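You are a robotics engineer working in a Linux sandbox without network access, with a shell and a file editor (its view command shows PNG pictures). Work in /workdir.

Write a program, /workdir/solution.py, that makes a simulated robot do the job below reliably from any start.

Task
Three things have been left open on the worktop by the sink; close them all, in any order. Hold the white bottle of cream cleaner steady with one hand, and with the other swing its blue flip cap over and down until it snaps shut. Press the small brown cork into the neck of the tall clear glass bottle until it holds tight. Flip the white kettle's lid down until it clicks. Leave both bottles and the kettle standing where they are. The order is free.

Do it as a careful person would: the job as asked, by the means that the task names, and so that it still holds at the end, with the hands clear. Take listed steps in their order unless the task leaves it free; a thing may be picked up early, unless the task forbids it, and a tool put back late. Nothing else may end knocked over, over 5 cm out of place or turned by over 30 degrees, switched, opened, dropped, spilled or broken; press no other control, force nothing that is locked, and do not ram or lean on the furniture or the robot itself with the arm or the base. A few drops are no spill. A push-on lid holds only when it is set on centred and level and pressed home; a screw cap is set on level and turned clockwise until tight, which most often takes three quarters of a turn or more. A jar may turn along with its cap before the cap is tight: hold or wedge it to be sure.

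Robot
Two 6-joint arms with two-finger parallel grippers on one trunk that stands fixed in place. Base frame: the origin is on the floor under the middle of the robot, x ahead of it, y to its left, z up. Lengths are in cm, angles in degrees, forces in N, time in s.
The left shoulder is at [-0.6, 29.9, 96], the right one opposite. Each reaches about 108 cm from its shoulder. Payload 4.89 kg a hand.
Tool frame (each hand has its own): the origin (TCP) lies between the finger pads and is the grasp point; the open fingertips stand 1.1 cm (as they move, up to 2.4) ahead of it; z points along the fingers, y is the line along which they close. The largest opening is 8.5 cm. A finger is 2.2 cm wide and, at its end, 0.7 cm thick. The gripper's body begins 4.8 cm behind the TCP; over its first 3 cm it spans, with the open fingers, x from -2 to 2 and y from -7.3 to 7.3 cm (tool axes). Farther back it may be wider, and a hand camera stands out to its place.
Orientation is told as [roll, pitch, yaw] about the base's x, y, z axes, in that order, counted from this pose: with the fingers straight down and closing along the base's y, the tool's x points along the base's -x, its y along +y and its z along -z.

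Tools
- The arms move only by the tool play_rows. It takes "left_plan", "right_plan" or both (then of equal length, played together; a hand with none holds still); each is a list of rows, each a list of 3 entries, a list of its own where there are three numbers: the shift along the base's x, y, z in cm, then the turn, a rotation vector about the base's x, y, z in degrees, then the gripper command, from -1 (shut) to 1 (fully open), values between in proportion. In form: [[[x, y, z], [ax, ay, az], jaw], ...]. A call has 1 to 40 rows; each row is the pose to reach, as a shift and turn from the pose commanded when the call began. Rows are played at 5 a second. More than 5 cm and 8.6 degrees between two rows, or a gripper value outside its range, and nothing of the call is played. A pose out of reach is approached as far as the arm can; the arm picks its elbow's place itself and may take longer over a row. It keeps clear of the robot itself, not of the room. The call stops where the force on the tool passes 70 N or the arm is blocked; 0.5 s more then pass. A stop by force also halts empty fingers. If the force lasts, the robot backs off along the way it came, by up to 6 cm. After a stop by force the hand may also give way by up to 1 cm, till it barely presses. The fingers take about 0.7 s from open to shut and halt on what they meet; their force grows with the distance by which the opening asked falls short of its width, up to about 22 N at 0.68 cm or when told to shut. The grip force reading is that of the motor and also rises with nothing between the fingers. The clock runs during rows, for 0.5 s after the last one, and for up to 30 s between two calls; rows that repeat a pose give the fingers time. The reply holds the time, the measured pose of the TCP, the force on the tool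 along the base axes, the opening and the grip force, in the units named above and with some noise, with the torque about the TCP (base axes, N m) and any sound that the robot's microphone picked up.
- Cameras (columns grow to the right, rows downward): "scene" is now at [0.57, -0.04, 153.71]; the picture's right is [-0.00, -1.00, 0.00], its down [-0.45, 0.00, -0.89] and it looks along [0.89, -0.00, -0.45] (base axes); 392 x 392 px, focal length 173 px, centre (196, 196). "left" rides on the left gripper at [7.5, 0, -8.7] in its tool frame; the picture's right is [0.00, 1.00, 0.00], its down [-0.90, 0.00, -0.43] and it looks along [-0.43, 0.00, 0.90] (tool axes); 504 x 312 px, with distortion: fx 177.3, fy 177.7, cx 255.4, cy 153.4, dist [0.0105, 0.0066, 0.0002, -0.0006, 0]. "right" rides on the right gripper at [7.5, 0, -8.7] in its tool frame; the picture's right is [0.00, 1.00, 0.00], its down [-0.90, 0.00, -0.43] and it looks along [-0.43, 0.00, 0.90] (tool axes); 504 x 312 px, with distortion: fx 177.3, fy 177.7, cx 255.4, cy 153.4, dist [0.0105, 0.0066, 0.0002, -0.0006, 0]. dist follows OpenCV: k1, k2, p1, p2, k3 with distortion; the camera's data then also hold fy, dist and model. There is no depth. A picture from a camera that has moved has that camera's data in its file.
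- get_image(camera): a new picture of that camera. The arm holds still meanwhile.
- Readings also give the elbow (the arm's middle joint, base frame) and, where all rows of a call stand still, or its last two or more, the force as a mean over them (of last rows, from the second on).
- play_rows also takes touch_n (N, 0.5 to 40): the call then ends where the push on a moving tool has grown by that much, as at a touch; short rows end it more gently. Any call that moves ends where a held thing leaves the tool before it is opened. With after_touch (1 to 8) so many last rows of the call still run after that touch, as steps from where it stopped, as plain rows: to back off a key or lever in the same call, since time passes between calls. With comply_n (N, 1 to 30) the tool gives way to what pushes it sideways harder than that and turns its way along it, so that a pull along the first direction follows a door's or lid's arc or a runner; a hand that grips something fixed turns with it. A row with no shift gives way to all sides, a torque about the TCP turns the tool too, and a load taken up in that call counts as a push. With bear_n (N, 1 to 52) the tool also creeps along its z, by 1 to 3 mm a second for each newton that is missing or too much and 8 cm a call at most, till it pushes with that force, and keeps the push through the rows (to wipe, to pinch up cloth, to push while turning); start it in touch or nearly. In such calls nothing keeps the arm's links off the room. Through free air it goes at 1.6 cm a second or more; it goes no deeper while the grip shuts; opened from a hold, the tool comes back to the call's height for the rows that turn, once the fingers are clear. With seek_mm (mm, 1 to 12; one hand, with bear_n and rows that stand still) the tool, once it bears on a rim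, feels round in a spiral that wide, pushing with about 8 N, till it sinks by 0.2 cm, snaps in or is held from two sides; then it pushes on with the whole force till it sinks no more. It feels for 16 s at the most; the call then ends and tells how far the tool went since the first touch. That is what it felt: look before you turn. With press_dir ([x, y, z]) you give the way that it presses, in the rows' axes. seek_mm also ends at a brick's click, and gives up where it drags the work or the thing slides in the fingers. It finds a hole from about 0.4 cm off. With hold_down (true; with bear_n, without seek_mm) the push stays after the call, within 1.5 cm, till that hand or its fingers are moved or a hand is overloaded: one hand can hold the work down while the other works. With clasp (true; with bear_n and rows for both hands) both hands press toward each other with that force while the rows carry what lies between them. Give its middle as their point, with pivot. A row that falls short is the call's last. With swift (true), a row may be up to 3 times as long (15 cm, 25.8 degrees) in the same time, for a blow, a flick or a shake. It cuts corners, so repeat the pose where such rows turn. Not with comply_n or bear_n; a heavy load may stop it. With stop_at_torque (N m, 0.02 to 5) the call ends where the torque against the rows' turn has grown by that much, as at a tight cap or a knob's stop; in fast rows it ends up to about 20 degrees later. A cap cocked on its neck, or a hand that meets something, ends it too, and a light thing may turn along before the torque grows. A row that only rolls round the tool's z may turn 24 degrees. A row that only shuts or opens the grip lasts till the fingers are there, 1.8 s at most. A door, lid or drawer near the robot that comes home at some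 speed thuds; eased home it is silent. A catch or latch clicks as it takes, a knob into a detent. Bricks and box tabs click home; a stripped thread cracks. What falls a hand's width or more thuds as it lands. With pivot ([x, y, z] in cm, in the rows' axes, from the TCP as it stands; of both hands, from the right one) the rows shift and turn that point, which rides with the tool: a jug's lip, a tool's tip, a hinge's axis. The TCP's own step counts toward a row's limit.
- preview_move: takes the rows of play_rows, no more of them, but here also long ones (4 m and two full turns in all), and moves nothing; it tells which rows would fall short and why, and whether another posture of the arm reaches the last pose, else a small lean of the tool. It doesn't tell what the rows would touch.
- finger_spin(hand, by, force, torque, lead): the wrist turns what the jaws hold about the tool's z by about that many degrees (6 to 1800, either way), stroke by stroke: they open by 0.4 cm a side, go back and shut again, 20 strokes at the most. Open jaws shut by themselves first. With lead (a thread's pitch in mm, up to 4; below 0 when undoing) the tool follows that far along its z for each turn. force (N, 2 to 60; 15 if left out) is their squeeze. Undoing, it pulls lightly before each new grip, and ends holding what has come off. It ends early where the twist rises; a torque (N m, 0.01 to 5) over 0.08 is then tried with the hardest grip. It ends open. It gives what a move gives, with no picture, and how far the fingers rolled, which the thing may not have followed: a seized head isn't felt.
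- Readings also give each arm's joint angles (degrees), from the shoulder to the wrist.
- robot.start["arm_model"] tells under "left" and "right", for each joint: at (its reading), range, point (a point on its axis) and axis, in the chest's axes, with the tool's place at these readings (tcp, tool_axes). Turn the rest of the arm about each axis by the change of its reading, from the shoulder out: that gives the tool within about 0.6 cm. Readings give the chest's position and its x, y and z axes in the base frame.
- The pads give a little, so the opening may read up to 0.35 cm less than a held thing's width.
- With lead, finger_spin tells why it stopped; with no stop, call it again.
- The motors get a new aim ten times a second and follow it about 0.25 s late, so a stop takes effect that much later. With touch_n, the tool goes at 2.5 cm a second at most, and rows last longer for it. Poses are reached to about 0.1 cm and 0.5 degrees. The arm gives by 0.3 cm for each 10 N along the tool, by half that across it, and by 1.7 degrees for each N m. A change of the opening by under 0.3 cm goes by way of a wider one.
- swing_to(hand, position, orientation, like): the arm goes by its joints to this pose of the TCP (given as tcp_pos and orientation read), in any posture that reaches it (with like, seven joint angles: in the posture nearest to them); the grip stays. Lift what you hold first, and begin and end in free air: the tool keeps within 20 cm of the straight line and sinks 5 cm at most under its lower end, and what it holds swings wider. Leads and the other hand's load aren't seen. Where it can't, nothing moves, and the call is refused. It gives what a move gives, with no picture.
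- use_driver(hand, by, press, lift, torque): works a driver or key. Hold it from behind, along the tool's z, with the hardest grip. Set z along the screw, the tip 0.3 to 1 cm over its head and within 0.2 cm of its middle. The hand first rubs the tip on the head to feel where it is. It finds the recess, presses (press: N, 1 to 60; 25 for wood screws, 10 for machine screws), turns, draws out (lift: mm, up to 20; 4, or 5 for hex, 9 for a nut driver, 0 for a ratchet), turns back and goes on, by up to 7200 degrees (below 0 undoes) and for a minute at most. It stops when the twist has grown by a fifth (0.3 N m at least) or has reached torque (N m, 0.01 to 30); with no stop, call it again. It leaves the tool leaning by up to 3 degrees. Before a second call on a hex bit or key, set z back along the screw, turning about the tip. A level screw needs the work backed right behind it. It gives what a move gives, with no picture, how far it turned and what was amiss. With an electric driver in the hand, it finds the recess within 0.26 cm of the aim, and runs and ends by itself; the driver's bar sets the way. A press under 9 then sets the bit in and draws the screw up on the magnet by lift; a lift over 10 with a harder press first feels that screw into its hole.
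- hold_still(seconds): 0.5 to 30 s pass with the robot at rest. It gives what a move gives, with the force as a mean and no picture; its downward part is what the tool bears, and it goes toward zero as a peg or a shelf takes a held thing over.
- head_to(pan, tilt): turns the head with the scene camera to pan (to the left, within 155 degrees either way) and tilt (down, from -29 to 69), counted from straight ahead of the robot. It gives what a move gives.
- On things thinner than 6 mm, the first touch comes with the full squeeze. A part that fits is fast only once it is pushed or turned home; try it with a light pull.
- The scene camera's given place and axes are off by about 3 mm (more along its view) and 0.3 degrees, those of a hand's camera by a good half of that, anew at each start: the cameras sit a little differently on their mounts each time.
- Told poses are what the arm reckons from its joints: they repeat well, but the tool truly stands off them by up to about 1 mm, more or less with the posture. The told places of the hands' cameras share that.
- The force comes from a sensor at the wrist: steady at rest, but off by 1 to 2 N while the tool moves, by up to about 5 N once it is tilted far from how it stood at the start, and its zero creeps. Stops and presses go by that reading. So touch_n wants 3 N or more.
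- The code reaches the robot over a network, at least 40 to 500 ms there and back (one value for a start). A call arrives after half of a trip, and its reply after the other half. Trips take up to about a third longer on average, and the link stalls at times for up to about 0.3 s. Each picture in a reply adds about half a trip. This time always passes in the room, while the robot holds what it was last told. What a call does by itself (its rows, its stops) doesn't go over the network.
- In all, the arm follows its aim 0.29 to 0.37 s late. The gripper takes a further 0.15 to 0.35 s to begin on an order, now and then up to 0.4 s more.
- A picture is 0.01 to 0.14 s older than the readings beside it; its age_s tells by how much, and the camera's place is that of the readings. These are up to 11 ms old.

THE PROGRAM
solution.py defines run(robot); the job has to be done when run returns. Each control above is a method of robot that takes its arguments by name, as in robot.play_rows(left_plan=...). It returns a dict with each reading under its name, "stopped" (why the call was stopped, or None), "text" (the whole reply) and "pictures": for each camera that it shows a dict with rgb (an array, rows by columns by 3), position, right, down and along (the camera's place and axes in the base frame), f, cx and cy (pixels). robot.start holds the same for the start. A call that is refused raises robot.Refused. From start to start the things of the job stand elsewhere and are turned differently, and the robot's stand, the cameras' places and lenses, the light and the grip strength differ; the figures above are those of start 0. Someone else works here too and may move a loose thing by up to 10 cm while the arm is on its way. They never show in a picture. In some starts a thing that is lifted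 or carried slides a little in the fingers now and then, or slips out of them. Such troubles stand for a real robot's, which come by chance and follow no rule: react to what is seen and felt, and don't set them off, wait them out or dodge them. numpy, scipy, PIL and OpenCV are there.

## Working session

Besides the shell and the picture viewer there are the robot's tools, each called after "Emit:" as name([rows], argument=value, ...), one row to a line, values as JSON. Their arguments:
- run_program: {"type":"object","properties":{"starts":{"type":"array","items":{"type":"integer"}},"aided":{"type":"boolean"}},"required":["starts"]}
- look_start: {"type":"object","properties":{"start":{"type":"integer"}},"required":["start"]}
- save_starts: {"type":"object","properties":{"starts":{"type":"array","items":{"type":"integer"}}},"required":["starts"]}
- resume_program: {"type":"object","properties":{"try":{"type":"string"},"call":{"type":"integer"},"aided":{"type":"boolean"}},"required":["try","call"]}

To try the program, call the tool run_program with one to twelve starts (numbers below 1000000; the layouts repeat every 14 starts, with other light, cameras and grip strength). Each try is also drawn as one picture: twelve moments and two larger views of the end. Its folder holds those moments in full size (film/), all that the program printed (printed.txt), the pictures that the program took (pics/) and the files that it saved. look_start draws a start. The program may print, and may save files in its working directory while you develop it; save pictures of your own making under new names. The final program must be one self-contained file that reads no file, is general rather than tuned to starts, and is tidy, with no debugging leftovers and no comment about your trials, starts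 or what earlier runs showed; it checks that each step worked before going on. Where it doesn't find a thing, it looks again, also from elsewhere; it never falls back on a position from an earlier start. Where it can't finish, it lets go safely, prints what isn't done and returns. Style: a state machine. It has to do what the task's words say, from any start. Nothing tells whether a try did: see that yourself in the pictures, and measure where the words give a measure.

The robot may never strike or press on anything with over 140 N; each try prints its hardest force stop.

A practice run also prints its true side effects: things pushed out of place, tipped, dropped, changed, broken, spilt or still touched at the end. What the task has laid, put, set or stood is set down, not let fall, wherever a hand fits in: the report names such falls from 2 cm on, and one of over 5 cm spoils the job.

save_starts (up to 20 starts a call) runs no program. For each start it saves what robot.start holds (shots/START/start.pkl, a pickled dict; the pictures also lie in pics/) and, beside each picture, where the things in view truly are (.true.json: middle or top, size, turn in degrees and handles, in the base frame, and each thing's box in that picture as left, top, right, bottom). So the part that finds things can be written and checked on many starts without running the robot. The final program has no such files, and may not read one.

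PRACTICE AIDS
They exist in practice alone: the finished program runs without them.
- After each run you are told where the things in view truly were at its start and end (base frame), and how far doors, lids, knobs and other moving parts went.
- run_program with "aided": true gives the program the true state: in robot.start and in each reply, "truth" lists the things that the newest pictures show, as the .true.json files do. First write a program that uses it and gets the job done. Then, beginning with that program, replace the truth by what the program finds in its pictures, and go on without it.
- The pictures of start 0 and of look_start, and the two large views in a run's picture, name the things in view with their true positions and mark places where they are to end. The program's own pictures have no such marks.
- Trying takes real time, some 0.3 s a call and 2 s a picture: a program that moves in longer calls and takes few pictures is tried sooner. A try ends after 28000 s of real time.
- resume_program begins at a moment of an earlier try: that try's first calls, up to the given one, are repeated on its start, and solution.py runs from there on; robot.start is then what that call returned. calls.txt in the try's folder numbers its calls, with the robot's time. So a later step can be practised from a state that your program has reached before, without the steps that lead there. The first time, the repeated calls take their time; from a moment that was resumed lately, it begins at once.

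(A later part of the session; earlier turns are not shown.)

```bash
cd /workdir && cat src/a_geometry.py src/b_arm.py src/c_body.py
```

```text
"""Close the cream cleaner's flip cap, cork the glass bottle and shut the kettle's lid.

Lengths are in cm and forces in N, in the robot's base frame.  Things are found by fitting
their known shapes to the camera pictures; every arm path is checked against a model of the
room before it is played.  The job itself is the state machine at the end of the file.
"""
import heapq
from collections import namedtuple
from itertools import islice, permutations, product

import cv2
import numpy as np
from scipy import ndimage, optimize
from scipy.spatial.transform import Rotation

# ---------------------------------------------------------------------------------------------
# Geometry
# ---------------------------------------------------------------------------------------------

WORKTOP = 90.0                      # height of the worktop
SKYLINE = WORKTOP + 38.5            # nothing on the worktop is taller than this
UP = np.array([0.0, 0.0, 1.0])
FINGERS_DOWN = np.diag([-1.0, 1.0, -1.0])
CAMERA_IN_TOOL = np.array([7.5, 0.0, -8.7])
FULL_GAP = 8.5

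Pose = namedtuple("Pose", "p R")


def unit(v):
    return v / np.linalg.norm(v, axis=-1, keepdims=True)


def heading(azimuth):
    """The level unit vector(s) at this azimuth (degrees)."""
    a = np.radians(azimuth)
    return np.stack([np.cos(a), np.sin(a), np.zeros_like(a)], -1)


def azimuth_of(v):
    return np.degrees(np.arctan2(v[1], v[0]))


def wrap(degrees):
    return (degrees + 180.0) % 360.0 - 180.0


def above(xy, height):
    """The point(s) at this height over the worktop."""
    xy = np.asarray(xy, float)
    return np.concatenate([xy[..., :2], np.full(xy.shape[:-1] + (1,), WORKTOP + height)], -1)


def attitude(azimuth, tilt, roll=0.0):
    """Tool axes with the fingers leaning by tilt from straight down toward azimuth.

    With roll 0 the hand camera is on the under side, with roll 180 on the upper side.
    """
    lean = Rotation.from_euler("ZY", [azimuth, -tilt], degrees=True).as_matrix()
    return lean @ FINGERS_DOWN @ Rotation.from_euler("z", roll, degrees=True).as_matrix()


def turn_between(a, b):
    """The rotation vector (degrees) that takes the axes a to the axes b."""
    return Rotation.from_matrix(b @ np.swapaxes(a, -1, -2)).as_rotvec(degrees=True)


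def interpolate(poses, step, turn_step):
    """Positions and axes along the straight lines through the poses, without the first pose."""
    places, axes = [], []
    for a, b in zip(poses, poses[1:]):
        turn = np.zeros(3) if a.R is b.R else turn_between(a.R, b.R)
        count = max(1, int(np.ceil(max(np.linalg.norm(b.p - a.p) / step,
                                       np.linalg.norm(turn) / turn_step))))
        share = np.arange(1, count + 1)[:, None] / count
        places.append(a.p + share * (b.p - a.p))
        axes.append(Rotation.from_rotvec(share * turn, degrees=True).as_matrix() @ a.R)
    return np.concatenate(places), np.concatenate(axes)


def tip_ahead(gap):
    """How far the fingertips stand ahead of the TCP at this opening."""
    return 2.4 - 1.3 * (gap / FULL_GAP) ** 2.5


def leaning(azimuth, forward, sideways, roll):
    """Tool axes with the fingers leaning from straight down toward azimuth and to the left of it."""
    aside = Rotation.from_rotvec(sideways * heading(azimuth), degrees=True).as_matrix()
    return aside @ attitude(azimuth, forward, roll)


def leading_edge(axes, push):
    """From the TCP to the lower edge of the shut fingertips that leads in the level direction push."""
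    corners = np.array(list(product((-1.1, 1.1), (-0.7, 0.7), tip_ahead(0.0) - np.array([0.0, 1.0])))) @ axes.T
    lowest = corners[corners[:, 2] < corners[:, 2].min() + 0.25].mean(0)
    return lowest + push * ((corners @ push).max() - lowest @ push)


# ---------------------------------------------------------------------------------------------
# Models of the arms and of the room
# ---------------------------------------------------------------------------------------------

Balls = namedtuple("Balls", "centres radii")
Post = namedtuple("Post", "x y radius bottom top")
FINGER_BALLS = 12                   # the first balls of an arm are its finger pads


def hand_balls(gap):
    """Balls (x, y, z, radius in the tool frame) that fill the hand, its camera and the wrist."""
    tip, pad = tip_ahead(gap), gap / 2 + 0.35
    balls = [(x, side * pad, tip - back, 0.65)
             for side in (1, -1) for x in (0.55, -0.55) for back in (0.5, 1.7, 3.0)]
    for side in (1, -1):
        balls += [(0, side * (pad + 0.7), tip - 4.8, 1.6), (0, side * (3.2 + gap / 4), -6.3, 2.1),
                  (0, side * (3.0 + gap / 6), -8.8, 2.1)]
    balls += [(0, 0, -7.0, 2.3), (7.9, 0, -10.3, 3.0), (4.8, 0, -12.0, 2.2)]
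    balls += [(0, 0, -z, 4.0) for z in (9.8, 12.5, 15.0, 18.0, 21.0)] + [(0, 0, -25.5, 4.8)]
    return np.array(balls)


class Arm:
    """Kinematics of one arm (the right one mirrors the left).  Joint values are in radians."""

    LIMITS = np.radians([[-150, -75, 14, 12, 25, -168], [150, 100, 150, 240, 143, 168]])

    def __init__(self, side, model, chest):
        self.mirror = np.array([1.0, 1.0 if side == "left" else -1.0, 1.0])
        point = np.array(model["point"]) + chest
        across = np.array(model["axis"][1])
        link = point[4] - point[3]
        self.base = point[0] * self.mirror
        self.upper = np.linalg.norm(np.cross(point[3] - point[1], across))
        self.fore = np.linalg.norm(np.cross(link, across))
        self.offset = abs((point[5] - point[0]) @ across)
        knuckle, tool = np.array(model["axis"][5]), np.array(model["axis"][6])
        self.knuckle = abs((point[6] - point[5]) @ knuckle)
        self.hand = abs((np.array(model["tcp"]) + chest - point[5]) @ tool)

    def _reflect(self, axes):
        return axes * self.mirror[:, None] * self.mirror

    def inverse(self, places, axes):
        """Joint values for tool poses, with the elbow up; NaN where a pose is out of reach."""
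        axes = self._reflect(axes)
        tool_x, tool_z = axes[..., 0], axes[..., 2]
        wrist = places * self.mirror - self.hand * tool_z - self.base
        with np.errstate(invalid="ignore", divide="ignore"):
            pan = (-np.arcsin(self.offset / np.hypot(wrist[..., 0], wrist[..., 1]))
                   - np.arctan2(wrist[..., 1], wrist[..., 0]))
            out = heading(-np.degrees(pan))
            across = np.cross(UP, out)
            swing = np.arcsin(np.sum(tool_z * across, -1))
            link = unit(np.cross(tool_z, across))
            reach = np.sum((wrist - self.knuckle * link) * out, -1)
            rise = wrist[..., 2] - self.knuckle * link[..., 2]
            elbow = np.arccos((reach ** 2 + rise ** 2 - self.upper ** 2 - self.fore ** 2)
                              / (2 * self.upper * self.fore))
            lift = np.arctan2(reach, rise) - np.arctan2(self.fore * np.sin(elbow),
                                                        self.upper + self.fore * np.cos(elbow))
            bend = lift + elbow + np.pi / 2 - np.arctan2(np.sum(link * out, -1), link[..., 2])
            roll = np.arctan2(np.sum(tool_x * np.cross(tool_z, link), -1), -np.sum(tool_x * link, -1))
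        return np.stack([pan, lift, elbow, bend, swing + np.pi / 2, roll], -1)

    def allows(self, joints):
        """Whether these joint values are all within the arm's comfortable range."""
        return np.all((joints >= self.LIMITS[0]) & (joints <= self.LIMITS[1]), -1)

    def _skeleton(self, joints):
        pan, lift, elbow, bend, swing, roll = (joints[..., i, None] for i in range(6))
        out = heading(-np.degrees(pan[..., 0]))
        across = np.cross(UP, out)

        def leaning(angle):
            return np.sin(angle) * out + np.cos(angle) * UP

        link = leaning(lift + elbow - bend + np.pi / 2)
        middle = self.base + self.upper * leaning(lift)
        wrist = middle + self.fore * leaning(lift + elbow)
        tool_z = np.sin(swing) * np.cross(across, link) - np.cos(swing) * across
        tool_x = np.sin(roll) * np.cross(tool_z, link) - np.cos(roll) * link
        place = wrist - self.offset * across + self.knuckle * link + self.hand * tool_z
        return across, link, middle, wrist, place, np.stack([tool_x, np.cross(tool_z, tool_x), tool_z], -1)

    def forward(self, joints):
        place, axes = self._skeleton(joints)[-2:]
        return place * self.mirror, self._reflect(axes)

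    def balls(self, joints, gap):
        """Balls that fill the whole arm at these joint values."""
        across, link, middle, wrist, place, axes = self._skeleton(joints)
        hand = hand_balls(gap)
        centres = [place[..., None, :] + hand[:, :3] @ np.swapaxes(axes, -1, -2)]
        radii = [hand[:, 3]]
        aside = self.offset * across
        for a, b, radius, count in ((wrist - aside - 2 * link, wrist - aside + self.knuckle * link, 4.6, 4),
                                    (wrist + 2 * across, wrist - aside, 4.6, 5),
                                    (middle, wrist, 4.9, 9),
                                    (middle, middle - 1.2 * aside, 6.4, 4),
                                    (self.base - aside, middle - aside, 6.0, 8)):
            centres.append(a[..., None, :] + np.linspace(0, 1, count)[:, None] * (b - a)[..., None, :])
            radii.append(np.full(count, radius))
        return Balls(np.concatenate(centres, -2) * self.mirror, np.concatenate(radii))


def distance_to_posts(points, posts):
    """Distance from each point to the nearest of some upright cylinders."""
    if not posts:
        return np.full(points.shape[:-1], np.inf)
    x, y, radius, bottom, top = np.array(posts).T
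    level = np.hypot(points[..., 0, None] - x, points[..., 1, None] - y) - radius
    rise = np.maximum(points[..., 2, None] - top, bottom - points[..., 2, None])
    outside = np.hypot(np.maximum(level, 0), np.maximum(rise, 0))
    return (outside + np.minimum(np.maximum(level, rise), 0)).min(-1)


def distance_to_step(points, front, top):
    """Distance from each point to the block that lies beyond x = front and under z = top."""
    ahead, rise = front - points[..., 0], points[..., 2] - top
    return np.hypot(np.maximum(ahead, 0), np.maximum(rise, 0)) + np.minimum(np.maximum(ahead, rise), 0)


def distance_between(a, b):
    """Least distance between two sets of balls, for each posture of the first."""
    squares = np.sum(a.centres ** 2, -1)[..., None] + np.sum(b.centres ** 2, -1) - 2 * a.centres @ b.centres.T
    return ((np.sqrt(np.maximum(squares, 0)) - b.radii).min(-1) - a.radii).min(-1)


class Room:
    """The worktop with the clutter along its back, the wall and the robot's own mast."""

    MAST = [Post(-4.0, 0.0, 10.0, 0.0, 165.0)]

    def __init__(self, front):
        self.front = front

    def clearance(self, balls, posts, fingers_near=()):
        """Least distance of the arm from the room and from the posts, for each posture.

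        The finger pads need only half the room.  They may come near the worktop, and they may
        touch the posts in fingers_near.
        """
        points = balls.centres
        free = np.minimum.reduce([distance_to_step(points, self.front + 36.0, WORKTOP + 20.5),
                                  distance_to_step(points, self.front + 48.0, np.inf),
                                  distance_to_posts(points, list(posts) + self.MAST)])
        handled = np.minimum(distance_to_posts(points, list(fingers_near)),
                             distance_to_step(points, self.front, WORKTOP))
        handled[..., :FINGER_BALLS] = np.inf
        clear = np.minimum(free, handled) - balls.radii
        clear[..., :FINGER_BALLS] *= 2.0
        return clear.min(-1)

    def headroom(self, balls):
        """Least distance of the arm from the space in which anything on the worktop may stand."""
        over = (distance_to_step(balls.centres, self.front, SKYLINE) - balls.radii).min(-1)
        return np.minimum(over, self.clearance(balls, []))


# ---------------------------------------------------------------------------------------------
# The robot: pictures, readings and checked moves
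# ---------------------------------------------------------------------------------------------

SIDES = ("left", "right")
OTHER = {"left": "right", "right": "left"}


class Setback(Exception):
    """A step did not go as planned; the state machine recovers and tries again."""


class View:
    """One picture with its camera's geometry and the pixels that the robot does not cover."""

    def __init__(self, picture, robot_balls):
        self.rgb = picture["rgb"].astype(np.float32)
        self.origin = np.array(picture["position"], float)
        u, _, vt = np.linalg.svd(np.array([picture["right"], picture["down"], picture["along"]], float))
        self.axes = u @ vt
        self.focal = np.array([picture["f"], picture.get("fy", picture["f"])])
        self.centre = np.array([picture["cx"], picture["cy"]])
        self.dist = np.array(picture.get("dist", np.zeros(5)), float)
        self.free = self._uncovered(robot_balls)
        self.layers = {}

    def _uncovered(self, balls):
        rows, columns = self.rgb.shape[:2]
        rays = self.rays(np.stack(np.meshgrid(np.arange(0, columns, 2), np.arange(0, rows, 2)), -1))
        covered = np.zeros(rays.shape[:2], bool)
        for offset, radius in zip(balls.centres - self.origin, balls.radii):
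            reach = offset @ offset - radius ** 2
            if reach > 4.0 ** 2:
                covered |= rays @ offset > np.sqrt(reach)
        free = cv2.resize((~covered).astype(np.uint8), (columns, rows), interpolation=cv2.INTER_NEAREST)
        return cv2.erode(free, np.ones((5, 5), np.uint8), borderValue=0).astype(np.float32)

    def project(self, points):
        """Pixels (column, row) of points; those behind the camera land far outside the picture."""
        local = (points - self.origin) @ self.axes.T
        depth = np.maximum(local[..., 2], 1e-3)
        x, y = np.clip(local[..., 0] / depth, -9, 9), np.clip(local[..., 1] / depth, -9, 9)
        k1, k2, p1, p2, k3 = self.dist
        r2 = x * x + y * y
        gain = 1 + r2 * (k1 + r2 * (k2 + r2 * k3))
        bent = np.stack([x * gain + 2 * p1 * x * y + p2 * (r2 + 2 * x * x),
                         y * gain + 2 * p2 * x * y + p1 * (r2 + 2 * y * y)], -1)
        return bent * self.focal + self.centre

    def rays(self, pixels):
        matrix = np.diag([*self.focal, 1.0])
        matrix[:2, 2] = self.centre
        flat = cv2.undistortPoints(np.array(pixels, float).reshape(-1, 1, 2), matrix, self.dist)
        flat = flat.reshape(np.shape(pixels))
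        return unit(np.concatenate([flat, np.ones(flat.shape[:-1] + (1,))], -1) @ self.axes)

    def layer(self, function):
        """A map computed from this picture, kept for later use."""
        if function not in self.layers:
            self.layers[function] = function(self.rgb).astype(np.float32)
        return self.layers[function]


class Body:
    """Both arms, the head and the cameras, with the latest readings and the sounds heard."""

    STEP, TURN_STEP = 4.0, 7.5      # longest row in free air

    def __init__(self, robot):
        self.robot = robot
        self.reply = robot.start
        chest = np.array(robot.start["chest position"])
        self.arm = {side: Arm(side, robot.start["arm_model"][side], chest) for side in SIDES}
        self.aim = {side: self.pose(side) for side in SIDES}
        self.jaw = {side: self.gap(side) for side in SIDES}
        self.room = Room(front=35.0)
        self.sounds = []

    # Readings

    def pose(self, side):
        turn = Rotation.from_euler("xyz", self.reply[side + "_orientation"], degrees=True)
        return Pose(np.array(self.reply[side + "_tcp_pos"], float), turn.as_matrix() @ FINGERS_DOWN)

    def tip_height(self, side):
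        """How far the shut fingertips are over the worktop."""
        place, axes = self.pose(side)
        return (place + leading_edge(axes, np.zeros(3)))[2] - WORKTOP

    def joints(self, side):
        return self.arm[side].inverse(*self.pose(side))

    def gap(self, side):
        return self.reply[side + "_opening"]

    def force(self, side):
        return np.array(self.reply.get(side + "_mean force", self.reply[side + "_ft_force"]), float)

    def balls(self, side):
        return self.arm[side].balls(np.radians(np.delete(self.reply[side + "_joint angles"], 2)), self.gap(side))

    def listen(self):
        """All that was heard since the last time of asking."""
        heard, self.sounds = " ".join(self.sounds), []
        return heard

    def _note(self, reply):
        if reply.get("heard"):
            self.sounds.append(str(reply["heard"]))
        return reply

    # Pictures

    def look(self, camera):
        picture = self._note(self.robot.get_image(camera=camera))["pictures"][camera]
        return View(picture, Balls(*map(np.concatenate, zip(*map(self.balls, SIDES)))))

    def face(self, point):
        """Turn the head toward a point and take a picture."""
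        offset = point - self.robot.start["pictures"]["scene"]["position"]
        tilt = np.degrees(np.arctan2(-offset[2], np.hypot(*offset[:2])))
        self.reply = self._note(self.robot.head_to(pan=float(azimuth_of(offset)), tilt=float(tilt)))
        return self.look("scene")

    # Moves

    def _play(self, side, places, axes, **options):
        """Play poses as rows; tell whether the call was stopped."""
        aim = self.aim[side]
        jaw = float(np.clip(2 * self.jaw[side] / FULL_GAP - 1, -1, 1))
        rows = [[shift.tolist(), turn.tolist(), jaw]
                for shift, turn in zip(places - aim.p, turn_between(aim.R, axes))]
        self.reply = self._note(self.robot.play_rows(**{side + "_plan": rows}, **options))
        now, last = self.pose(side), Pose(places[-1], axes[-1])
        self.aim[side] = Pose(last.p if np.linalg.norm(now.p - last.p) < 0.15 else now.p,
                              last.R if np.linalg.norm(turn_between(now.R, last.R)) < 0.8 else now.R)
        return bool(self.reply["stopped"])

    def _play_all(self, side, places, axes, **options):
        for first in range(0, len(places), 22):
            if self._play(side, places[first:first + 22], axes[first:first + 22], **options):
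                raise Setback(f"the {side} hand was stopped on its way")
        if np.linalg.norm(self.pose(side).p - places[-1]) > 1.0:
            raise Setback(f"the {side} hand fell short of its aim")

    def follow(self, side, poses, step=STEP, **options):
        """Move the hand along straight lines through the poses."""
        self._play_all(side, *interpolate([self.aim[side], *poses], step, self.TURN_STEP), **options)

    def shifted(self, side, shift):
        return Pose(self.aim[side].p + shift, self.aim[side].R)

    def feel(self, side, shift, force, step=0.2):
        """Move the hand slowly by shift; tell whether it met something on the way."""
        places, axes = interpolate([self.aim[side], self.shifted(side, shift)],
                                   max(step, np.linalg.norm(shift) / 39), self.TURN_STEP)
        return self._play(side, places, axes, touch_n=force)

    def stay(self, side, rows, shift=0.0, **options):
        """Rest for some rows, after a small shift if one is given."""
        aim = self.shifted(side, shift)
        self._play(side, np.array([aim.p] * rows), np.array([aim.R] * rows), **options)

    def press_down(self, side, force, rows=7):
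        self.stay(side, rows, bear_n=force, press_dir=[0, 0, -1])

    def grip(self, side, gap):
        """Ask for this opening of the fingers and tell the one that they reach."""
        self.jaw[side] = gap
        self.stay(side, 3)
        return self.gap(side)

    def settle(self, side, place):
        """Bring the hand's measured position as near to a place as the arm can."""
        for _ in range(3):
            error = place - self.pose(side).p
            if np.linalg.norm(error) < 0.05:
                break
            self.follow(side, [self.shifted(side, error)], step=1.5)

    def route(self, side, start, end, other):
        """Joint values that lead from start to end over everything on the worktop, or None."""
        arm = self.arm[side]

        def margin(joints):
            balls = arm.balls(joints, FULL_GAP)
            return np.minimum(self.room.headroom(balls), distance_between(balls, other) - 3.0)

        def drawn_in(joints):
            return np.array([joints[0], *np.radians([-15.0, 62.0]),
                             joints[3] + np.radians(47.0) - joints[1] - joints[2], *joints[4:]])

        least = min(1.0, margin(start), margin(end)) - 0.6
        for vias in ([], [drawn_in((start + end) / 2)], [drawn_in(end)], [drawn_in(start), drawn_in(end)]):
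            corners = [start, *vias, end]
            path = np.concatenate([[start]] + [np.linspace(a, b, 30)[1:] for a, b in zip(corners, corners[1:])])
            if margin(path).min() >= least:
                return path
        return None

    def travel(self, side, goal):
        """Swing the hand by its joints to the goal, over everything on the worktop."""
        arm = self.arm[side]
        path = self.route(side, self.joints(side), arm.inverse(*goal), self.balls(OTHER[side]))
        if path is None:
            raise Setback(f"there is no free way for the {side} arm")
        places, axes = arm.forward(path)
        effort = np.cumsum([0, *np.maximum(
            np.linalg.norm(np.diff(places, axis=0), axis=1) / self.STEP,
            np.linalg.norm(turn_between(axes[:-1], axes[1:]), axis=1) / self.TURN_STEP)])
        marks = np.linspace(0, effort[-1], int(effort[-1]) + 2)[1:]
        self._play_all(side, *arm.forward(np.stack([np.interp(marks, effort, q) for q in path.T], -1)))

    def rest(self, side):
        """The hand's resting pose, out of the other arm's way."""
        return Pose(np.array([34.0, 52.0, SKYLINE + 12.0]) * self.arm[side].mirror, FINGERS_DOWN)

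    def park(self, side):
        if np.linalg.norm(self.pose(side).p - self.rest(side).p) > 1.0:
            self.travel(side, self.rest(side))
```

```bash
cd /workdir && cat src/d_vision.py src/e_things.py
```

```text
# ---------------------------------------------------------------------------------------------
# Matching shapes to pictures
# ---------------------------------------------------------------------------------------------

Solid = namedtuple("Solid", "centres axis radii")       # the convex hull of parallel rings
Outline = namedtuple("Outline", "pixels normals lengths")


def lathe(origin, axis, profile):
    """The solid turned about an axis from (distance along it, radius) pairs."""
    along, radii = np.array(profile, float).T
    axis = np.broadcast_to(axis, np.broadcast_shapes(np.shape(origin), np.shape(axis)))
    return Solid(origin[..., None, :] + along[:, None] * axis[..., None, :], axis, radii)


def outline(view, solid, corners=20, split=3):
    """Points along the solid's silhouette in a picture, with their outward normals."""
    centres = solid.centres - view.origin
    ray = unit(centres.mean(-2))
    first = unit(np.cross(view.axes[1], ray))
    angles = np.linspace(0, 2 * np.pi, corners, endpoint=False)[:, None]
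    outward = np.cos(angles) * first[..., None, :] + np.sin(angles) * np.cross(ray, first)[..., None, :]
    axis = solid.axis[..., None, :]
    spokes = unit(outward - np.sum(outward * axis, -1, keepdims=True) * axis + 1e-9)
    points = centres[..., None, :, :] + solid.radii[:, None] * spokes[..., None, :]
    extent = (np.einsum("...kmi,...ki->...km", points, outward)
              / np.maximum(np.einsum("...kmi,...i->...km", points, ray), 1e-3))
    hull = np.take_along_axis(points, extent.argmax(-1)[..., None, None], -2)[..., 0, :]
    start = view.project(hull + view.origin)
    side = np.roll(start, -1, -2) - start
    length = np.linalg.norm(side, axis=-1) + 1e-9
    normal = side[..., ::-1] * [1, -1] / length[..., None]
    shares = (np.arange(split)[:, None] + 0.5) / split
    pixels = start[..., None, :] + shares * side[..., None, :]
    return Outline(pixels.reshape(*length.shape[:-1], -1, 2), np.repeat(normal, split, -2),
                   np.repeat(length, split, -1))


def joint_outline(view, solids, split):
    """The silhouette of solids that are joined; points that lie inside of it get no length."""
    lines = [outline(view, solid, split=split) for solid in solids]
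    lengths = [line.lengths for line in lines]
    for (i, line), (_, cover) in permutations(enumerate(lines), 2):
        beyond = (line.pixels @ np.swapaxes(cover.normals, -1, -2)
                  - np.sum(cover.pixels * cover.normals, -1)[..., None, :])
        lengths[i] = lengths[i] * np.clip(beyond.max(-1) + 0.5, 0, 1)
    return Outline(np.concatenate([line.pixels for line in lines], -2),
                   np.concatenate([line.normals for line in lines], -2), np.concatenate(lengths, -1))


def sample(image, pixels):
    """Values of an image at these pixels; zero outside of it."""
    flat = pixels.reshape(-1, 2)
    grid = np.zeros((-(-len(flat) // 256) * 256, 2), np.float32)
    grid[:len(flat)] = np.clip(flat, -1e3, 1e4)
    values = cv2.remap(image, grid.reshape(-1, 256, 2), None, cv2.INTER_LINEAR)
    return values.reshape(len(grid), -1)[:len(flat)].reshape(pixels.shape[:-1] + image.shape[2:])


def balanced(rgb):
    """The picture with its bright parts, mostly white worktop, scaled to a neutral 1."""
    pixels = rgb[::4, ::4].reshape(-1, 3)
    level = pixels.sum(1)
    low, high = np.percentile(level, [65, 92])
    return rgb / (pixels[(level >= low) & (level <= high)].mean(0) + 1.0)


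def lightness(rgb):
    return np.log(cv2.GaussianBlur(balanced(rgb).mean(-1), (0, 0), 0.6) + 0.08)


def blueness(rgb):
    red, green, blue = cv2.split(cv2.GaussianBlur(balanced(rgb), (0, 0), 0.6))
    rest = (red + green) / 2
    return np.clip(((blue - rest) / (blue + rest + 0.12) - 0.08) / 0.3, 0, 1)


def warmth(rgb):
    """About 0 on the worktop and in its shadows, up to 1 on what is brown or beige."""
    red, _, blue = cv2.split(cv2.GaussianBlur(balanced(rgb), (0, 0), 0.8))
    return np.tanh((red - blue) / (red + blue + 0.15) / 0.1)


def edge_field(rgb):
    """Strength and direction of edges of either sign, as a vector at twice their angle."""
    smooth = cv2.GaussianBlur(np.log(balanced(rgb) + 0.1), (0, 0), 0.8)
    dx, dy = (cv2.Sobel(smooth, cv2.CV_32F, *order, scale=1 / 8) for order in ((1, 0), (0, 1)))
    field = np.dstack([(dx * dx - dy * dy).mean(-1), (2 * dx * dy).mean(-1)])
    return cv2.GaussianBlur(field / ((dx * dx + dy * dy).mean(-1) + 0.02 ** 2)[..., None], (0, 0), 0.8)


def on_edge(view, line):
    """How well the picture's edges run along the outline at each of its points, from -1 to 1."""
    field = sample(view.layer(edge_field), line.pixels)
    x, y = line.normals[..., 0], line.normals[..., 1]
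    return field[..., 0] * (x * x - y * y) + field[..., 1] * 2 * x * y


def step_across(view, line, layer, reach=1.3):
    """How much higher a layer is just inside the outline than just outside, at each of its points."""
    image = view.layer(layer)
    return sample(image, line.pixels - reach * line.normals) - sample(image, line.pixels + reach * line.normals)


def agreement(views, solids, evidence, split=2):
    """The mean of some evidence along those parts of the solids' outline that are in sight."""
    total = seen = 0.0
    for view in views:
        line = joint_outline(view, solids, split)
        weights = sample(view.free, line.pixels) * line.lengths / line.lengths.sum(-1, keepdims=True)
        total = total + np.sum(weights * evidence(view, line), -1)
        seen = seen + weights.sum(-1)
    return total / np.maximum(seen, 0.7 * len(views))


def roundness(view, centres, low, high):
    """How strongly the picture's edges form level circles about these centres, with radii from low to high."""
    rings = np.linspace(low, high, 12)[:, None, None] * heading(np.arange(0.0, 360.0, 7.5))
    steps = np.diff(sample(view.layer(lightness), view.project(centres[..., None, None, :] + rings)), axis=-2)
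    return np.sum(np.tanh(steps / 0.05).mean(-1) ** 2, -1)


def value_at(view, layer, points):
    """A layer's values at these points, NaN where they are out of sight."""
    pixels = view.project(points)
    return np.where(sample(view.free, pixels) > 0.9, sample(view.layer(layer), pixels), np.nan)


def middle_of(values, default):
    """The median over the first axis of the values that are known."""
    return np.ma.median(np.ma.masked_invalid(values), axis=0, keepdims=True).filled(default)[0]


def lattice(*ranges):
    return np.stack(np.meshgrid(*(np.arange(*r) for r in ranges), indexing="ij"), -1)


def peaks(places, scores, count):
    """The places of the highest local maxima of scores on a lattice."""
    summit = scores == ndimage.maximum_filter(scores, 5)
    return places[summit][np.argsort(-scores[summit])[:count]]


def climb(score, start, steps, rounds=5):
    """Raise a score, which takes many guesses at once, by ever finer lattice searches."""
    best, steps = np.array(start, float), np.array(steps, float)
    moves = np.array(list(product(*((0, -1, 1) if step else (0,) for step in steps))))
    for _ in range(rounds):
        for _ in range(4):
            values = score(best + moves * steps)
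            best = best + moves[values.argmax()] * steps
            if values.argmax() == 0:
                break
        steps = steps / 2
    return best, float(values.max())


# ---------------------------------------------------------------------------------------------
# The things of the job
# ---------------------------------------------------------------------------------------------

def find_worktop_front(views):
    """The x of the line where the dark cupboard fronts give way to the white worktop."""
    places = lattice((25.0, 62.0, 0.25), (-25.0, 45.0, 2.0))
    light = middle_of(np.array([value_at(view, lightness, above(places, 0.0)) for view in views]), -1.0)
    rise = ndimage.gaussian_filter1d(np.median(light, axis=1), 3.0, order=1)
    return float(places[rise.argmax(), 0, 0]) - 1.5


class Thing:
    """Something on the worktop.  Its state is x, y and, for most, an azimuth and an angle.

    A subclass gives match, which scores states against views, and guesses, which picks the
    states to start from on a lattice of places.
    """

    DEPTH = 44.0                    # how far behind the worktop's front it is looked for

    def __init__(self, state, score):
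        self.state, self.score = np.array(state, float), score

    @property
    def place(self):
        return above(self.state, 0.0)

    @property
    def sure(self):
        return self.score >= self.SURE

    @property
    def down(self):
        """Whether the lid or cap of a thing that has one is down."""
        return self.state[3] < 25.0

    @classmethod
    def fit(cls, views, start):
        return cls(*climb(lambda states: cls.match(views, states), start, cls.STEPS))

    @classmethod
    def find(cls, views, front, taken=(), missed=None):
        """The best fit on the worktop outside of the posts in taken, and rather not one that was missed."""
        def merit(thing):
            return (thing.score - (distance_to_posts(thing.place + UP, taken) < 0.5)
                    - (0.15 if missed and thing.distance(missed) < 1.5 else 0.0))

        places = lattice((front, front + cls.DEPTH, cls.SPACING), (-62.0, 62.0, cls.SPACING))
        return max((cls.fit(views, start) for start in cls.guesses(views, places)), key=merit)

    def refit(self, views):
        return self.fit(views, self.state)

    def stands(self, views):
        """Whether the views show the thing at its known place."""
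        found = self.refit(views)
        return found.sure and found.distance(self) < 2.0

    def distance(self, other):
        return np.linalg.norm(self.place - other.place)

    def in_sight(self, view):
        points = above(self.state + np.zeros((3, 1)), 0.0) + np.outer(self.SIGHT_HEIGHTS, UP)
        return sample(view.free, view.project(points)).min() > 0.9


class GlassBottle(Thing):
    NAME = "glass bottle"
    HEIGHT = 35.0
    BODY = [(0.3, 3.0), (20.3, 2.87), (22.1, 2.3), (24.0, 1.0)]
    NECK = [(24.0, 1.0), (34.8, 1.05)]
    SIGHT_HEIGHTS = (0.0, 12.0, 24.0)
    SPACING, STEPS, SURE = 0.8, (0.4, 0.4), 0.4

    @classmethod
    def match(cls, views, states):
        foot = above(states, 0.0)
        return (0.75 * agreement(views, [lathe(foot, UP, cls.BODY)], on_edge, split=4)
                + 0.25 * agreement(views, [lathe(foot, UP, cls.NECK)], on_edge, split=4))

    @classmethod
    def guesses(cls, views, places):
        return peaks(places, cls.match(views, places), 4)

    def centred(self, view):
        """The bottle's exact place, from a picture taken straight down its axis."""
        def score(xy):
            return roundness(view, above(xy, 20.3), 2.45, 3.35) + roundness(view, above(xy, 30.0), 0.5, 1.2)

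        places = self.state + lattice((-1.0, 1.1, 0.25), (-1.0, 1.1, 0.25))
        return GlassBottle(*climb(score, peaks(places, score(places), 1)[0], (0.12, 0.12)))

    def posts(self):
        x, y = self.state
        return [Post(x, y, 3.0, WORKTOP, WORKTOP + 20.5), Post(x, y, 2.4, WORKTOP, WORKTOP + 22.5),
                Post(x, y, 1.4, WORKTOP, WORKTOP + self.HEIGHT)]


class Cleaner(Thing):
    """The azimuth points from the bottle's axis to the hinge; the angle is how far the cap is open."""

    NAME = "cream cleaner"
    HINGE_OUT, HINGE_HEIGHT, OPEN_ANGLE = 2.0, 20.7, 150.0
    LID_OUT, CAP_TOP = 2.0, 21.5
    THICKNESS = 4.6
    COLLAR = [(19.1, 1.85), (20.3, 1.85)]
    LID = [(0.0, 1.8), (0.8, 1.8)]
    SIGHT_HEIGHTS = (19.0, 20.5, 22.0)
    SPACING, STEPS, SURE = 0.5, (0.4, 0.4, 8.0, 8.0), 0.4

    @classmethod
    def hinge(cls, states):
        return above(states, cls.HINGE_HEIGHT) + cls.HINGE_OUT * heading(states[..., 2])

    @classmethod
    def lid(cls, states):
        back, angle = heading(states[..., 2]), np.radians(states[..., 3, None])
        along = -np.cos(angle) * back + np.sin(angle) * UP
        return lathe(cls.hinge(states) + cls.LID_OUT * along, np.sin(angle) * back + np.cos(angle) * UP, cls.LID)

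    @classmethod
    def match(cls, views, states):
        def blue_edge(view, line):
            return 0.6 * step_across(view, line, blueness) + 0.4 * on_edge(view, line)

        return agreement(views, [lathe(above(states, 0.0), UP, cls.COLLAR), cls.lid(states)], blue_edge)

    @classmethod
    def guesses(cls, views, places):
        blue = middle_of(np.array([value_at(view, blueness, above(places, 20.3)) for view in views]), 0.0)
        for spot, (back, angle) in product(peaks(places, ndimage.gaussian_filter(blue, 2.0), 3),
                                           ((0.0, cls.OPEN_ANGLE), (2.0, cls.OPEN_ANGLE),
                                            (3.8, cls.OPEN_ANGLE), (0.5, 60.0))):
            states = np.array([(*(spot - back * heading(turn)[:2]), turn, angle) for turn in range(0, 360, 15)])
            yield states[cls.match(views, states).argmax()]

    def refit(self, views):
        """A cap that is down does not show where its hinge is, so the known azimuth is kept then."""
        found = self.fit(views, self.state)
        if found.down:
            found.state[2] = self.state[2]
        return found

    def body_posts(self):
        wide = heading(self.state[2] + 90.0)
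        return [Post(*(self.place + side * 1.7 * wide)[:2], 2.3, WORKTOP, WORKTOP + 16.5) for side in (1, -1)]

    def cap_posts(self):
        x, y, z = self.lid(self.state).centres.mean(0)
        return [Post(*self.state[:2], 2.0, WORKTOP, WORKTOP + self.CAP_TOP), Post(x, y, 2.0, z - 1.3, z + 1.3)]

    def posts(self):
        return self.body_posts() + self.cap_posts()


class Kettle(Thing):
    """The azimuth points from the handle to the spout; the angle is how far the lid is open."""

    NAME = "kettle"
    HINGE_BACK, HINGE_HEIGHT, OPEN_ANGLE = 7.6, 24.4, 82.0
    BODY = [(2.0, 7.9), (24.2, 7.15)]
    RIM = [(24.2, 7.15)]
    BASE = [(1.8, 7.9), (2.3, 8.0)]
    LID = [(-0.25, 6.4), (0.15, 6.7), (0.5, 5.8)]
    LID_OUT, LID_TOP = 6.8, 27.15
    SIGHT_HEIGHTS = (5.0, 15.0, 25.0)
    SPACING, STEPS, SURE = 1.2, (0.6, 0.6, 5.0, 0.0), 0.3

    @classmethod
    def hinge(cls, states):
        return above(states, cls.HINGE_HEIGHT) - cls.HINGE_BACK * heading(states[..., 2])

    @classmethod
    def lid(cls, states):
        ahead, angle = heading(states[..., 2]), np.radians(states[..., 3, None])
        along = np.cos(angle) * ahead + np.sin(angle) * UP
        return lathe(cls.hinge(states) + cls.LID_OUT * along, np.cos(angle) * UP - np.sin(angle) * ahead, cls.LID)

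    @classmethod
    def match_body(cls, views, states):
        return np.mean([agreement(views, [lathe(above(states, 0.0), UP, profile)], on_edge)
                        for profile in (cls.BODY, cls.RIM, cls.BASE)], 0)

    @classmethod
    def match_lid(cls, views, states):
        return agreement(views, [cls.lid(states)], on_edge)

    @classmethod
    def match(cls, views, states):
        return 0.6 * cls.match_body(views, states) + 0.4 * cls.match_lid(views, states)

    @classmethod
    def guesses(cls, views, places):
        for spot in peaks(places, cls.match_body(views, places), 4):
            spot = climb(lambda states: cls.match_body(views, states), spot, cls.STEPS[:2], 3)[0]
            states = np.array([(*spot, turn, cls.OPEN_ANGLE) for turn in range(0, 360, 6)])
            yield states[cls.match_lid(views, states).argmax()]

    def refit(self, views):
        return Kettle(*climb(lambda states: self.match_body(views, states), self.state, (0.6, 0.6, 0.0, 0.0)))

    def lid_up(self, view):
        return self.match_lid([view], np.array([*self.state[:3], self.OPEN_ANGLE])) > 0.22

    def body_posts(self):
        ahead = heading(self.state[2])
        return [Post(*(self.place + out * ahead)[:2], radius, WORKTOP, WORKTOP + 25.5)
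                for out, radius in ((0.0, 8.0), (7.5, 2.5), (-10.5, 3.0))]

    def posts(self):
        middle, across = self.lid(self.state).centres[0], heading(self.state[2] + 90.0)
        top = middle[2] + self.LID_TOP - self.HINGE_HEIGHT + 4.5 * np.sin(np.radians(self.state[3]))
        return self.body_posts() + [Post(*(middle + out * across)[:2], 3.0, WORKTOP, top) for out in (-4, 0, 4)]


class Cork(Thing):
    """The azimuth and the angle (up from level) give the way from its head to its stem."""

    NAME = "cork"
    RADIUS, HALF_HEAD, STEM_END = 1.14, 1.07, 2.42
    HEAD = [(-HALF_HEAD, RADIUS), (HALF_HEAD, RADIUS)]
    STEM = [(HALF_HEAD, 0.6), (STEM_END, 0.6)]
    UPRIGHT, LYING, UPSIDE_DOWN = -90.0, 0.0, 90.0
    SIGHT_HEIGHTS = (0.5, 1.5, 2.5)
    DEPTH, SPACING, STEPS, SURE = 34.0, 0.5, (0.3, 0.3, 10.0, 0.0), 0.4

    @classmethod
    def middle(cls, states):
        """The middle of the head."""
        level = np.interp(states[..., 3], (cls.UPRIGHT, cls.LYING, cls.UPSIDE_DOWN),
                          (cls.STEM_END, cls.RADIUS, cls.HALF_HEAD))
        return above(states, 0.0) + level[..., None] * UP

    @classmethod
    def stem(cls, states):
        angle = np.radians(states[..., 3, None])
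        return np.cos(angle) * heading(states[..., 2]) + np.sin(angle) * UP

    @classmethod
    def match(cls, views, states):
        """Only the three best views count, since so small a thing is often hidden."""
        def brown_edge(view, line):
            return 0.6 * np.tanh(step_across(view, line, warmth, 2.0) / 0.35) + 0.4 * on_edge(view, line)

        solids = [lathe(cls.middle(states), cls.stem(states), profile) for profile in (cls.HEAD, cls.STEM)]
        return np.sort([agreement([view], solids, brown_edge) for view in views], 0)[-3:].mean(0)

    @classmethod
    def best_near(cls, views, spot, angle):
        """The state to start from for a cork at this angle, somewhere near a spot."""
        turns = (0.0, 360.0 if angle == cls.LYING else 1.0, 20.0)
        states = lattice((-1.2, 1.3, 0.4), (-1.2, 1.3, 0.4), turns, (0, 1)).reshape(-1, 4) + [*spot, 0.0, angle]
        return states[cls.match(views, states).argmax()]

    @classmethod
    def guesses(cls, views, places):
        """Warm specks with bare worktop round them.  From afar, upside down looks like upright."""
        ring = np.abs(np.linalg.norm(lattice((-7, 8, 1), (-7, 8, 1)), axis=-1) - 6) < 0.6
        lone = []
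        for view in views:
            warm = value_at(view, warmth, above(places, 1.6))
            lone.append(ndimage.gaussian_filter(np.nan_to_num(warm), 1.0)
                        - ndimage.percentile_filter(np.nan_to_num(warm, nan=1.0), 80, footprint=ring).clip(min=0))
        for spot, angle in product(peaks(places, np.sort(lone, 0)[-3:].mean(0), 6), (cls.UPRIGHT, cls.LYING)):
            yield cls.best_near(views, spot, angle)

    def examine(self, views):
        """The cork in whichever posture fits best, from close views in two directions."""
        return max((self.fit(views, self.best_near(views, self.state[:2], angle))
                    for angle in (self.UPRIGHT, self.LYING, self.UPSIDE_DOWN)), key=lambda cork: cork.score)

    def posed_like(self, other):
        turn = abs(wrap(self.state[2] - other.state[2]))
        return self.state[3] == other.state[3] and (self.state[3] != self.LYING or turn < 15.0)

    @classmethod
    def in_fingers(cls, view, expected):
        """Where the middle of an upright cork's head is seen, near the expected place."""
        def dark_edge(view, line):
            return -step_across(view, line, lightness, 1.0)

        return climb(lambda middles: agreement([view], [lathe(middles, -UP, cls.HEAD)], dark_edge, split=3),
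                     expected, (0.12, 0.12, 0.5))[0]

    def posts(self):
        return [Post(*self.state[:2], self.RADIUS, WORKTOP, self.middle(self.state)[2] + self.RADIUS)]
```

```bash
cd /workdir && cat src/f_plans.py
```

```text
# ---------------------------------------------------------------------------------------------
# Planning: for each step, the arm and the attitude that keep clearest of everything else
# ---------------------------------------------------------------------------------------------

# descent leads from over the skyline to the first pose of the work
Plan = namedtuple("Plan", "cost side descent work grip", defaults=(None,))
# point is the middle of the cork's head in the tool's frame
Grip = namedtuple("Grip", "tilt point")


def lid_path(kettle):
    """Places for the fingertips' leading edge that push the kettle's lid over from behind."""
    ahead, hinge = heading(kettle.state[2]), Kettle.hinge(kettle.state)
    angles = np.radians([Kettle.OPEN_ANGLE, Kettle.OPEN_ANGLE, 65.0, 50.0, 35.0, 22.0])[:, None]
    behind = np.array([5.0, 1.0, 1.0, 1.0, 1.3, 2.0])[:, None]
    return (hinge + 12.0 * (np.cos(angles) * ahead + np.sin(angles) * UP)
            + behind * (np.cos(angles) * UP - np.sin(angles) * ahead))


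def cap_path(cleaner, run_up):
    """Places for the fingertips' leading edge that swing the flip cap over.

    The finger starts run_up behind the open cap, lifts it by its rim till it stands upright
    and then bears on its top.
    """
    back, hinge = heading(cleaner.state[2]), Cleaner.hinge(cleaner.state)
    marks = []
    for angle in np.radians([Cleaner.OPEN_ANGLE, 135, 120, 105, 90, 75, 60, 45, 30, 20, 10]):
        radius, dip = (3.9, 1.3) if angle >= np.pi / 2 else (3.4 - 0.6 * angle / (np.pi / 2), 0.0)
        marks.append(hinge + (0.9 * np.sin(angle) - radius * np.cos(angle) - 0.2 * dip) * back
                     + (radius * np.sin(angle) + 0.9 * np.cos(angle) - dip) * UP)
    return np.array([marks[0] + (run_up + 0.3) * back, *marks])


def pushing(places, axes, push):
    """The tool poses that put the shut fingertips' leading edge at these places."""
    return [Pose(place - leading_edge(axes, push), axes) for place in places]


def cork_grip(tilt, ahead):
    """The grip in which a cork hangs stem down while the fingers lean by tilt, the camera on top.

    The cork's axis is that far ahead of the fingers' lowest corner.
    """
    corner = np.array([-1.1, 0.0, tip_ahead(2 * Cork.RADIUS)])
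    return Grip(tilt, corner + np.array([ahead, 0.0, 0.72]) @ attitude(0.0, tilt, 180.0))


def holding(middle, axes, held):
    """The tool pose at which the point held (in the tool's frame) is at middle."""
    return Pose(middle - axes @ held, axes)


class Planner:
    AMPLE, TIGHT, LEAST = 2.5, 0.5, -0.3    # clearances; the balls are a little fatter than the arm
    CORK_GAP = 5.0                  # opening of the fingers round the cork
    CORK_LIFT = 5.0                 # height over the cork at which the last look at it is taken
    MOUTH_VIEW = 52.6               # height from which a hand's camera looks down the glass bottle

    def __init__(self, body, things):
        self.body, self.things = body, things

    def posts(self, *without):
        return [post for kind, thing in self.things.items() if kind not in without for post in thing.posts()]

    def resting(self, side):
        return self.body.arm[side].inverse(*self.body.rest(side))

    def bearing(self, side, place):
        arm = self.body.arm[side]
        return azimuth_of(place - arm.base * arm.mirror)

    def rate(self, side, poses, gap, posts, near=(), other=None):
        """What it costs, in clearance missed, to move along the poses; infinite if it can't be done."""
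        arm = self.body.arm[side]
        joints = arm.inverse(*interpolate([poses[0], *poses], 2.0, 7.5))
        if not arm.allows(joints).all():
            return np.inf
        balls = arm.balls(joints, gap)
        clear = self.body.room.clearance(balls, posts, near)
        if other is not None:
            clear = np.minimum(clear, distance_between(balls, other) - 3.0)
        missed = np.maximum(self.AMPLE - clear, 0)
        return (missed.max() ** 2 + 0.1 * np.sum(missed ** 2) + 30.0 * max(self.TIGHT - clear.min(), 0)
                + (100.0 if clear.min() < self.LEAST else 0.0))

    def way_up(self, side, start, gap, other=None):
        """The cost and the poses of the best way from start to over the skyline."""
        arm, hand, posts = self.body.arm[side], hand_balls(gap), self.posts()
        inward = self.bearing(side, start.p) + 180.0
        best = (np.inf, [])
        for back, slant, turn in product((0, 4, 10), (0, 0.4, 0.9), (0, 50, -50)):
            extra = 0.03 * back + 0.3 * slant
            if extra >= best[0] or (turn and not slant):
                continue
            corner = Pose(start.p - back * start.R[:, 2], start.R)
            rise = max(0.0, SKYLINE + 1.2 - (corner.p[2] + hand[:, :3] @ start.R[2] - hand[:, 3]).min())
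            poses = [start, corner, Pose(corner.p + rise * (UP + slant * heading(inward + turn)), start.R)]
            cost = extra + self.rate(side, poses, gap, posts, other=other)
            if cost < best[0] and self.body.room.headroom(arm.balls(arm.inverse(*poses[-1]), gap)) > 0:
                best = (cost, poses)
        return best

    def ranked(self, options, gap, posts, near=(), other=None):
        """Plans from (cost, side, work) options, the cheapest first.  The fingers may touch the posts in near."""
        heap = [(cost, number, 0, Plan(cost, side, None, *rest)) for number, (cost, side, *rest) in enumerate(options)]
        heapq.heapify(heap)
        while heap and heap[0][0] < 100.0:
            cost, number, stage, plan = heapq.heappop(heap)
            if stage == 0:
                cost += self.rate(plan.side, plan.work, gap, posts, near, other)
            elif stage == 1:
                extra, ascent = self.way_up(plan.side, plan.work[0], gap, other)
                cost += extra
                plan = plan._replace(cost=cost, descent=ascent[::-1])
            else:
                if self.reachable(plan, other):
                    yield plan
                continue
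            heapq.heappush(heap, (cost, number, stage + 1, plan))

    def reachable(self, plan, other):
        """Whether the arm can get from its rest to the top of the descent, past the other arm."""
        if other is None:
            other = self.body.arm[OTHER[plan.side]].balls(self.resting(OTHER[plan.side]), FULL_GAP)
        top = self.body.arm[plan.side].inverse(*plan.descent[0])
        return self.body.route(plan.side, self.resting(plan.side), top, other) is not None

    @staticmethod
    def first(plans, purpose):
        for plan in plans:
            return plan
        raise Setback(f"there is no free way to {purpose}")

    def overlook(self, thing, sides=SIDES):
        """The side and the pose from which a hand's camera has a good view down on a thing."""
        target = above(thing.place, thing.SIGHT_HEIGHTS[1])
        options = []
        for side, tilt, short, turn in product(sides, (0, 12, 24), range(4, 33, 4), (0, -25, 25)):
            arm, bearing = self.body.arm[side], self.bearing(side, target)
            axes = attitude(bearing + turn, tilt)
            camera = above(target - short * heading(bearing), SKYLINE - WORKTOP + 13.0)
            x, _, z = (target - camera) @ axes
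            pose = Pose(camera - axes @ CAMERA_IN_TOOL, axes)
            joints = arm.inverse(*pose)
            if (0.1 < -x / z < 0.4 and arm.allows(joints)
                    and self.body.room.headroom(arm.balls(joints, FULL_GAP)) > 0.5):
                options.append((abs(short - 12) + 0.1 * (abs(turn) + abs(bearing)), side, pose))
        return self.first(sorted(options, key=lambda option: option[0]), "look from above")[1:]

    def lid_flip(self):
        kettle = self.things[Kettle]
        azimuth, places = kettle.state[2], lid_path(kettle)
        options = [(0.02 * (forward + abs(sideways)) + 0.004 * abs(self.bearing(side, kettle.place)), side,
                    pushing(places, leaning(azimuth, forward, sideways, roll), heading(azimuth)))
                   for side, forward, sideways, roll in product(SIDES, (0, 20, 40), (0, 25, -25), (0, 90, -90, 180))]
        plans = self.ranked(options, 0.0, self.posts(Kettle), kettle.body_posts())
        return self.first(plans, "the kettle's lid")

    def lid_press(self):
        kettle = self.things[Kettle]
        spot = above(Kettle.hinge(kettle.state) + 11.0 * heading(kettle.state[2]), Kettle.LID_TOP)
        options = [(0.02 * tilt + 0.004 * abs(self.bearing(side, spot)), side,
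                    pushing(spot + np.outer((3.5, -1.5), UP), attitude(self.bearing(side, spot), tilt), np.zeros(3)))
                   for side, tilt in product(SIDES, (0, 20))]
        return self.first(self.ranked(options, 0.0, self.posts(Kettle), kettle.body_posts()), "the kettle's lid")

    def cap_swings(self, side, other):
        cleaner = self.things[Cleaner]
        azimuth = cleaner.state[2]
        options = []
        for run_up in (2.6, 1.7, 1.0):
            places = cap_path(cleaner, run_up)
            for (forward, cost), sideways, roll in product(
                    ((15, 0.0), (0, 0.1), (30, 0.3), (-12, 1.0), (-24, 2.5)), range(-45, 46, 15), (0, 90, -90, 180)):
                axes = leaning(azimuth + 180.0, forward, sideways, roll)
                options.append((cost + 0.02 * abs(sideways) + (0.3 if roll % 180 else 0.0) + 0.4 * (2.6 - run_up), side,
                                pushing(places, axes, -heading(azimuth))))
        return self.ranked(options, 0.0, self.posts(Cleaner), cleaner.posts(), other)

    def cleaner_hold(self):
        """The plans for the hand that holds the cleaner and for the one that swings its cap."""
        cleaner = self.things[Cleaner]
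        options = []
        for side, turn, tilt, roll, height in product(SIDES, (90, -90), (62, 72, 52, 82, 44), (0, 180), (10.0, 13.0)):
            azimuth = cleaner.state[2] + turn
            axes = attitude(azimuth, tilt, roll)
            grasp = above(cleaner.place - (1.6 + max(0, 72 - tilt) / 28) * heading(azimuth), height)
            options.append((0.02 * abs(tilt - 65) + 0.1 * (height - 10.0) + roll / 180, side,
                            [Pose(grasp - 9.0 * axes[:, 2], axes), Pose(grasp, axes)]))
        pairs = []
        for hold in self.ranked(options, FULL_GAP, self.posts()):
            if sum(hold.side == tried.side and np.linalg.norm(hold.work[-1].p - tried.work[-1].p) < 1.5
                   for _, tried, _ in pairs) >= 2:
                continue
            if pairs and hold.cost > pairs[0][0] - 0.5:
                break
            arm = self.body.arm[hold.side]
            swing = next(self.cap_swings(OTHER[hold.side], arm.balls(arm.inverse(*hold.work[-1]), FULL_GAP)), None)
            if swing:
                pairs = sorted([*pairs, (hold.cost + swing.cost, hold, swing)], key=lambda pair: pair[0])
        return self.first(pairs, "hold the cleaner")[1:]

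    def cork_insertions(self, side, grip, roll):
        """Plans that bring the camera straight over the bottle's mouth, then a held cork over it and into it.

        Those come first that need little turning of the wrist from its present roll.
        """
        bottle, arm = self.things[GlassBottle], self.body.arm[side]
        seat = above(bottle.place, GlassBottle.HEIGHT + Cork.HALF_HEAD)
        options = []
        for turn in range(-80, 81, 10):
            azimuth = self.bearing(side, bottle.place) + turn
            axes = attitude(azimuth, grip.tilt, 180.0)
            work = [holding(above(seat, self.MOUTH_VIEW), attitude(azimuth, 22.0, 180.0), CAMERA_IN_TOOL),
                    holding(seat + 3.2 * UP, axes, grip.point), holding(seat, axes, grip.point)]
            joints = arm.inverse(*work[-1])
            if arm.allows(joints):
                options.append((0.01 * abs(abs(turn) - 35) + 0.2 * abs(joints[5] - roll), side, work))
        return self.ranked(options, self.CORK_GAP, self.posts(GlassBottle, Cork), bottle.posts())

    def cork_grips(self, side):
        """(cost, tool axes, grip) for the ways to take the cork so that it can go into the bottle."""
        cork = self.things[Cork]
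        if cork.state[3] == Cork.UPRIGHT:
            return [(0.04 * abs(tilt - 36) + 0.01 * abs(abs(turn) - 35),
                     attitude(self.bearing(side, cork.place) + turn, tilt, 180.0), cork_grip(tilt, 0.3))
                    for tilt, turn in product((36, 45, 27, 54), range(-80, 81, 10))]
        if cork.state[3] == Cork.LYING:
            return [(0.04 * abs(tilt - 45), attitude(cork.state[2], 90.0 - tilt),
                     cork_grip(tilt, 2.2 * np.cos(np.radians(tilt)) - 0.85)) for tilt in (45, 54)]
        return []

    def cork_pick(self):
        """The best plan for taking the cork, judged together with putting it into the bottle; or None."""
        middle = Cork.middle(self.things[Cork].state)
        options = [(cost + 0.004 * abs(self.bearing(side, middle)), side,
                    [holding(middle + rise * UP, axes, grip.point) for rise in (self.CORK_LIFT, 0.0)], grip)
                   for side in SIDES for cost, axes, grip in self.cork_grips(side)]
        least, best = np.inf, None
        for pick in islice(self.ranked(options, self.CORK_GAP, self.posts(Cork)), 40):
            if pick.cost > least - 0.4:
                break
            roll = self.body.arm[pick.side].inverse(*pick.work[-1])[5]
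            insertion = next(self.cork_insertions(pick.side, pick.grip, roll), None)
            if insertion and pick.cost + insertion.cost < least:
                least, best = pick.cost + insertion.cost, pick
        return best

    def cork_turn(self):
        """The plan for taking a cork that lies awkwardly or stands on its head, and laying it down better."""
        cork = self.things[Cork]
        middle, lying = Cork.middle(cork.state), cork.state[3] == Cork.LYING
        point = np.array([0.0, 0.0, tip_ahead(2 * Cork.RADIUS) - (0.85 if lying else 0.1)])
        options = []
        for side, turn, roll in product(SIDES, range(-120, 121, 30), (0, 180)):
            azimuth = self.bearing(side, middle) + turn
            if lying:
                cost, first, last = 0.02 * abs(turn), attitude(cork.state[2], 0, roll), attitude(azimuth, 0, roll)
            else:
                cost, first, last = 0.01 * (180 - roll), attitude(azimuth, 45, roll), attitude(azimuth, -45, roll)
            options.append((cost + 0.004 * abs(self.bearing(side, middle)), side,
                            [holding(middle + rise * self.CORK_LIFT * UP, axes, point)
                             for rise, axes in ((1, first), (0, first), (1, first), (1, last), (0, last))]))
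        return self.first(self.ranked(options, self.CORK_GAP, self.posts(Cork)), "the cork")
```

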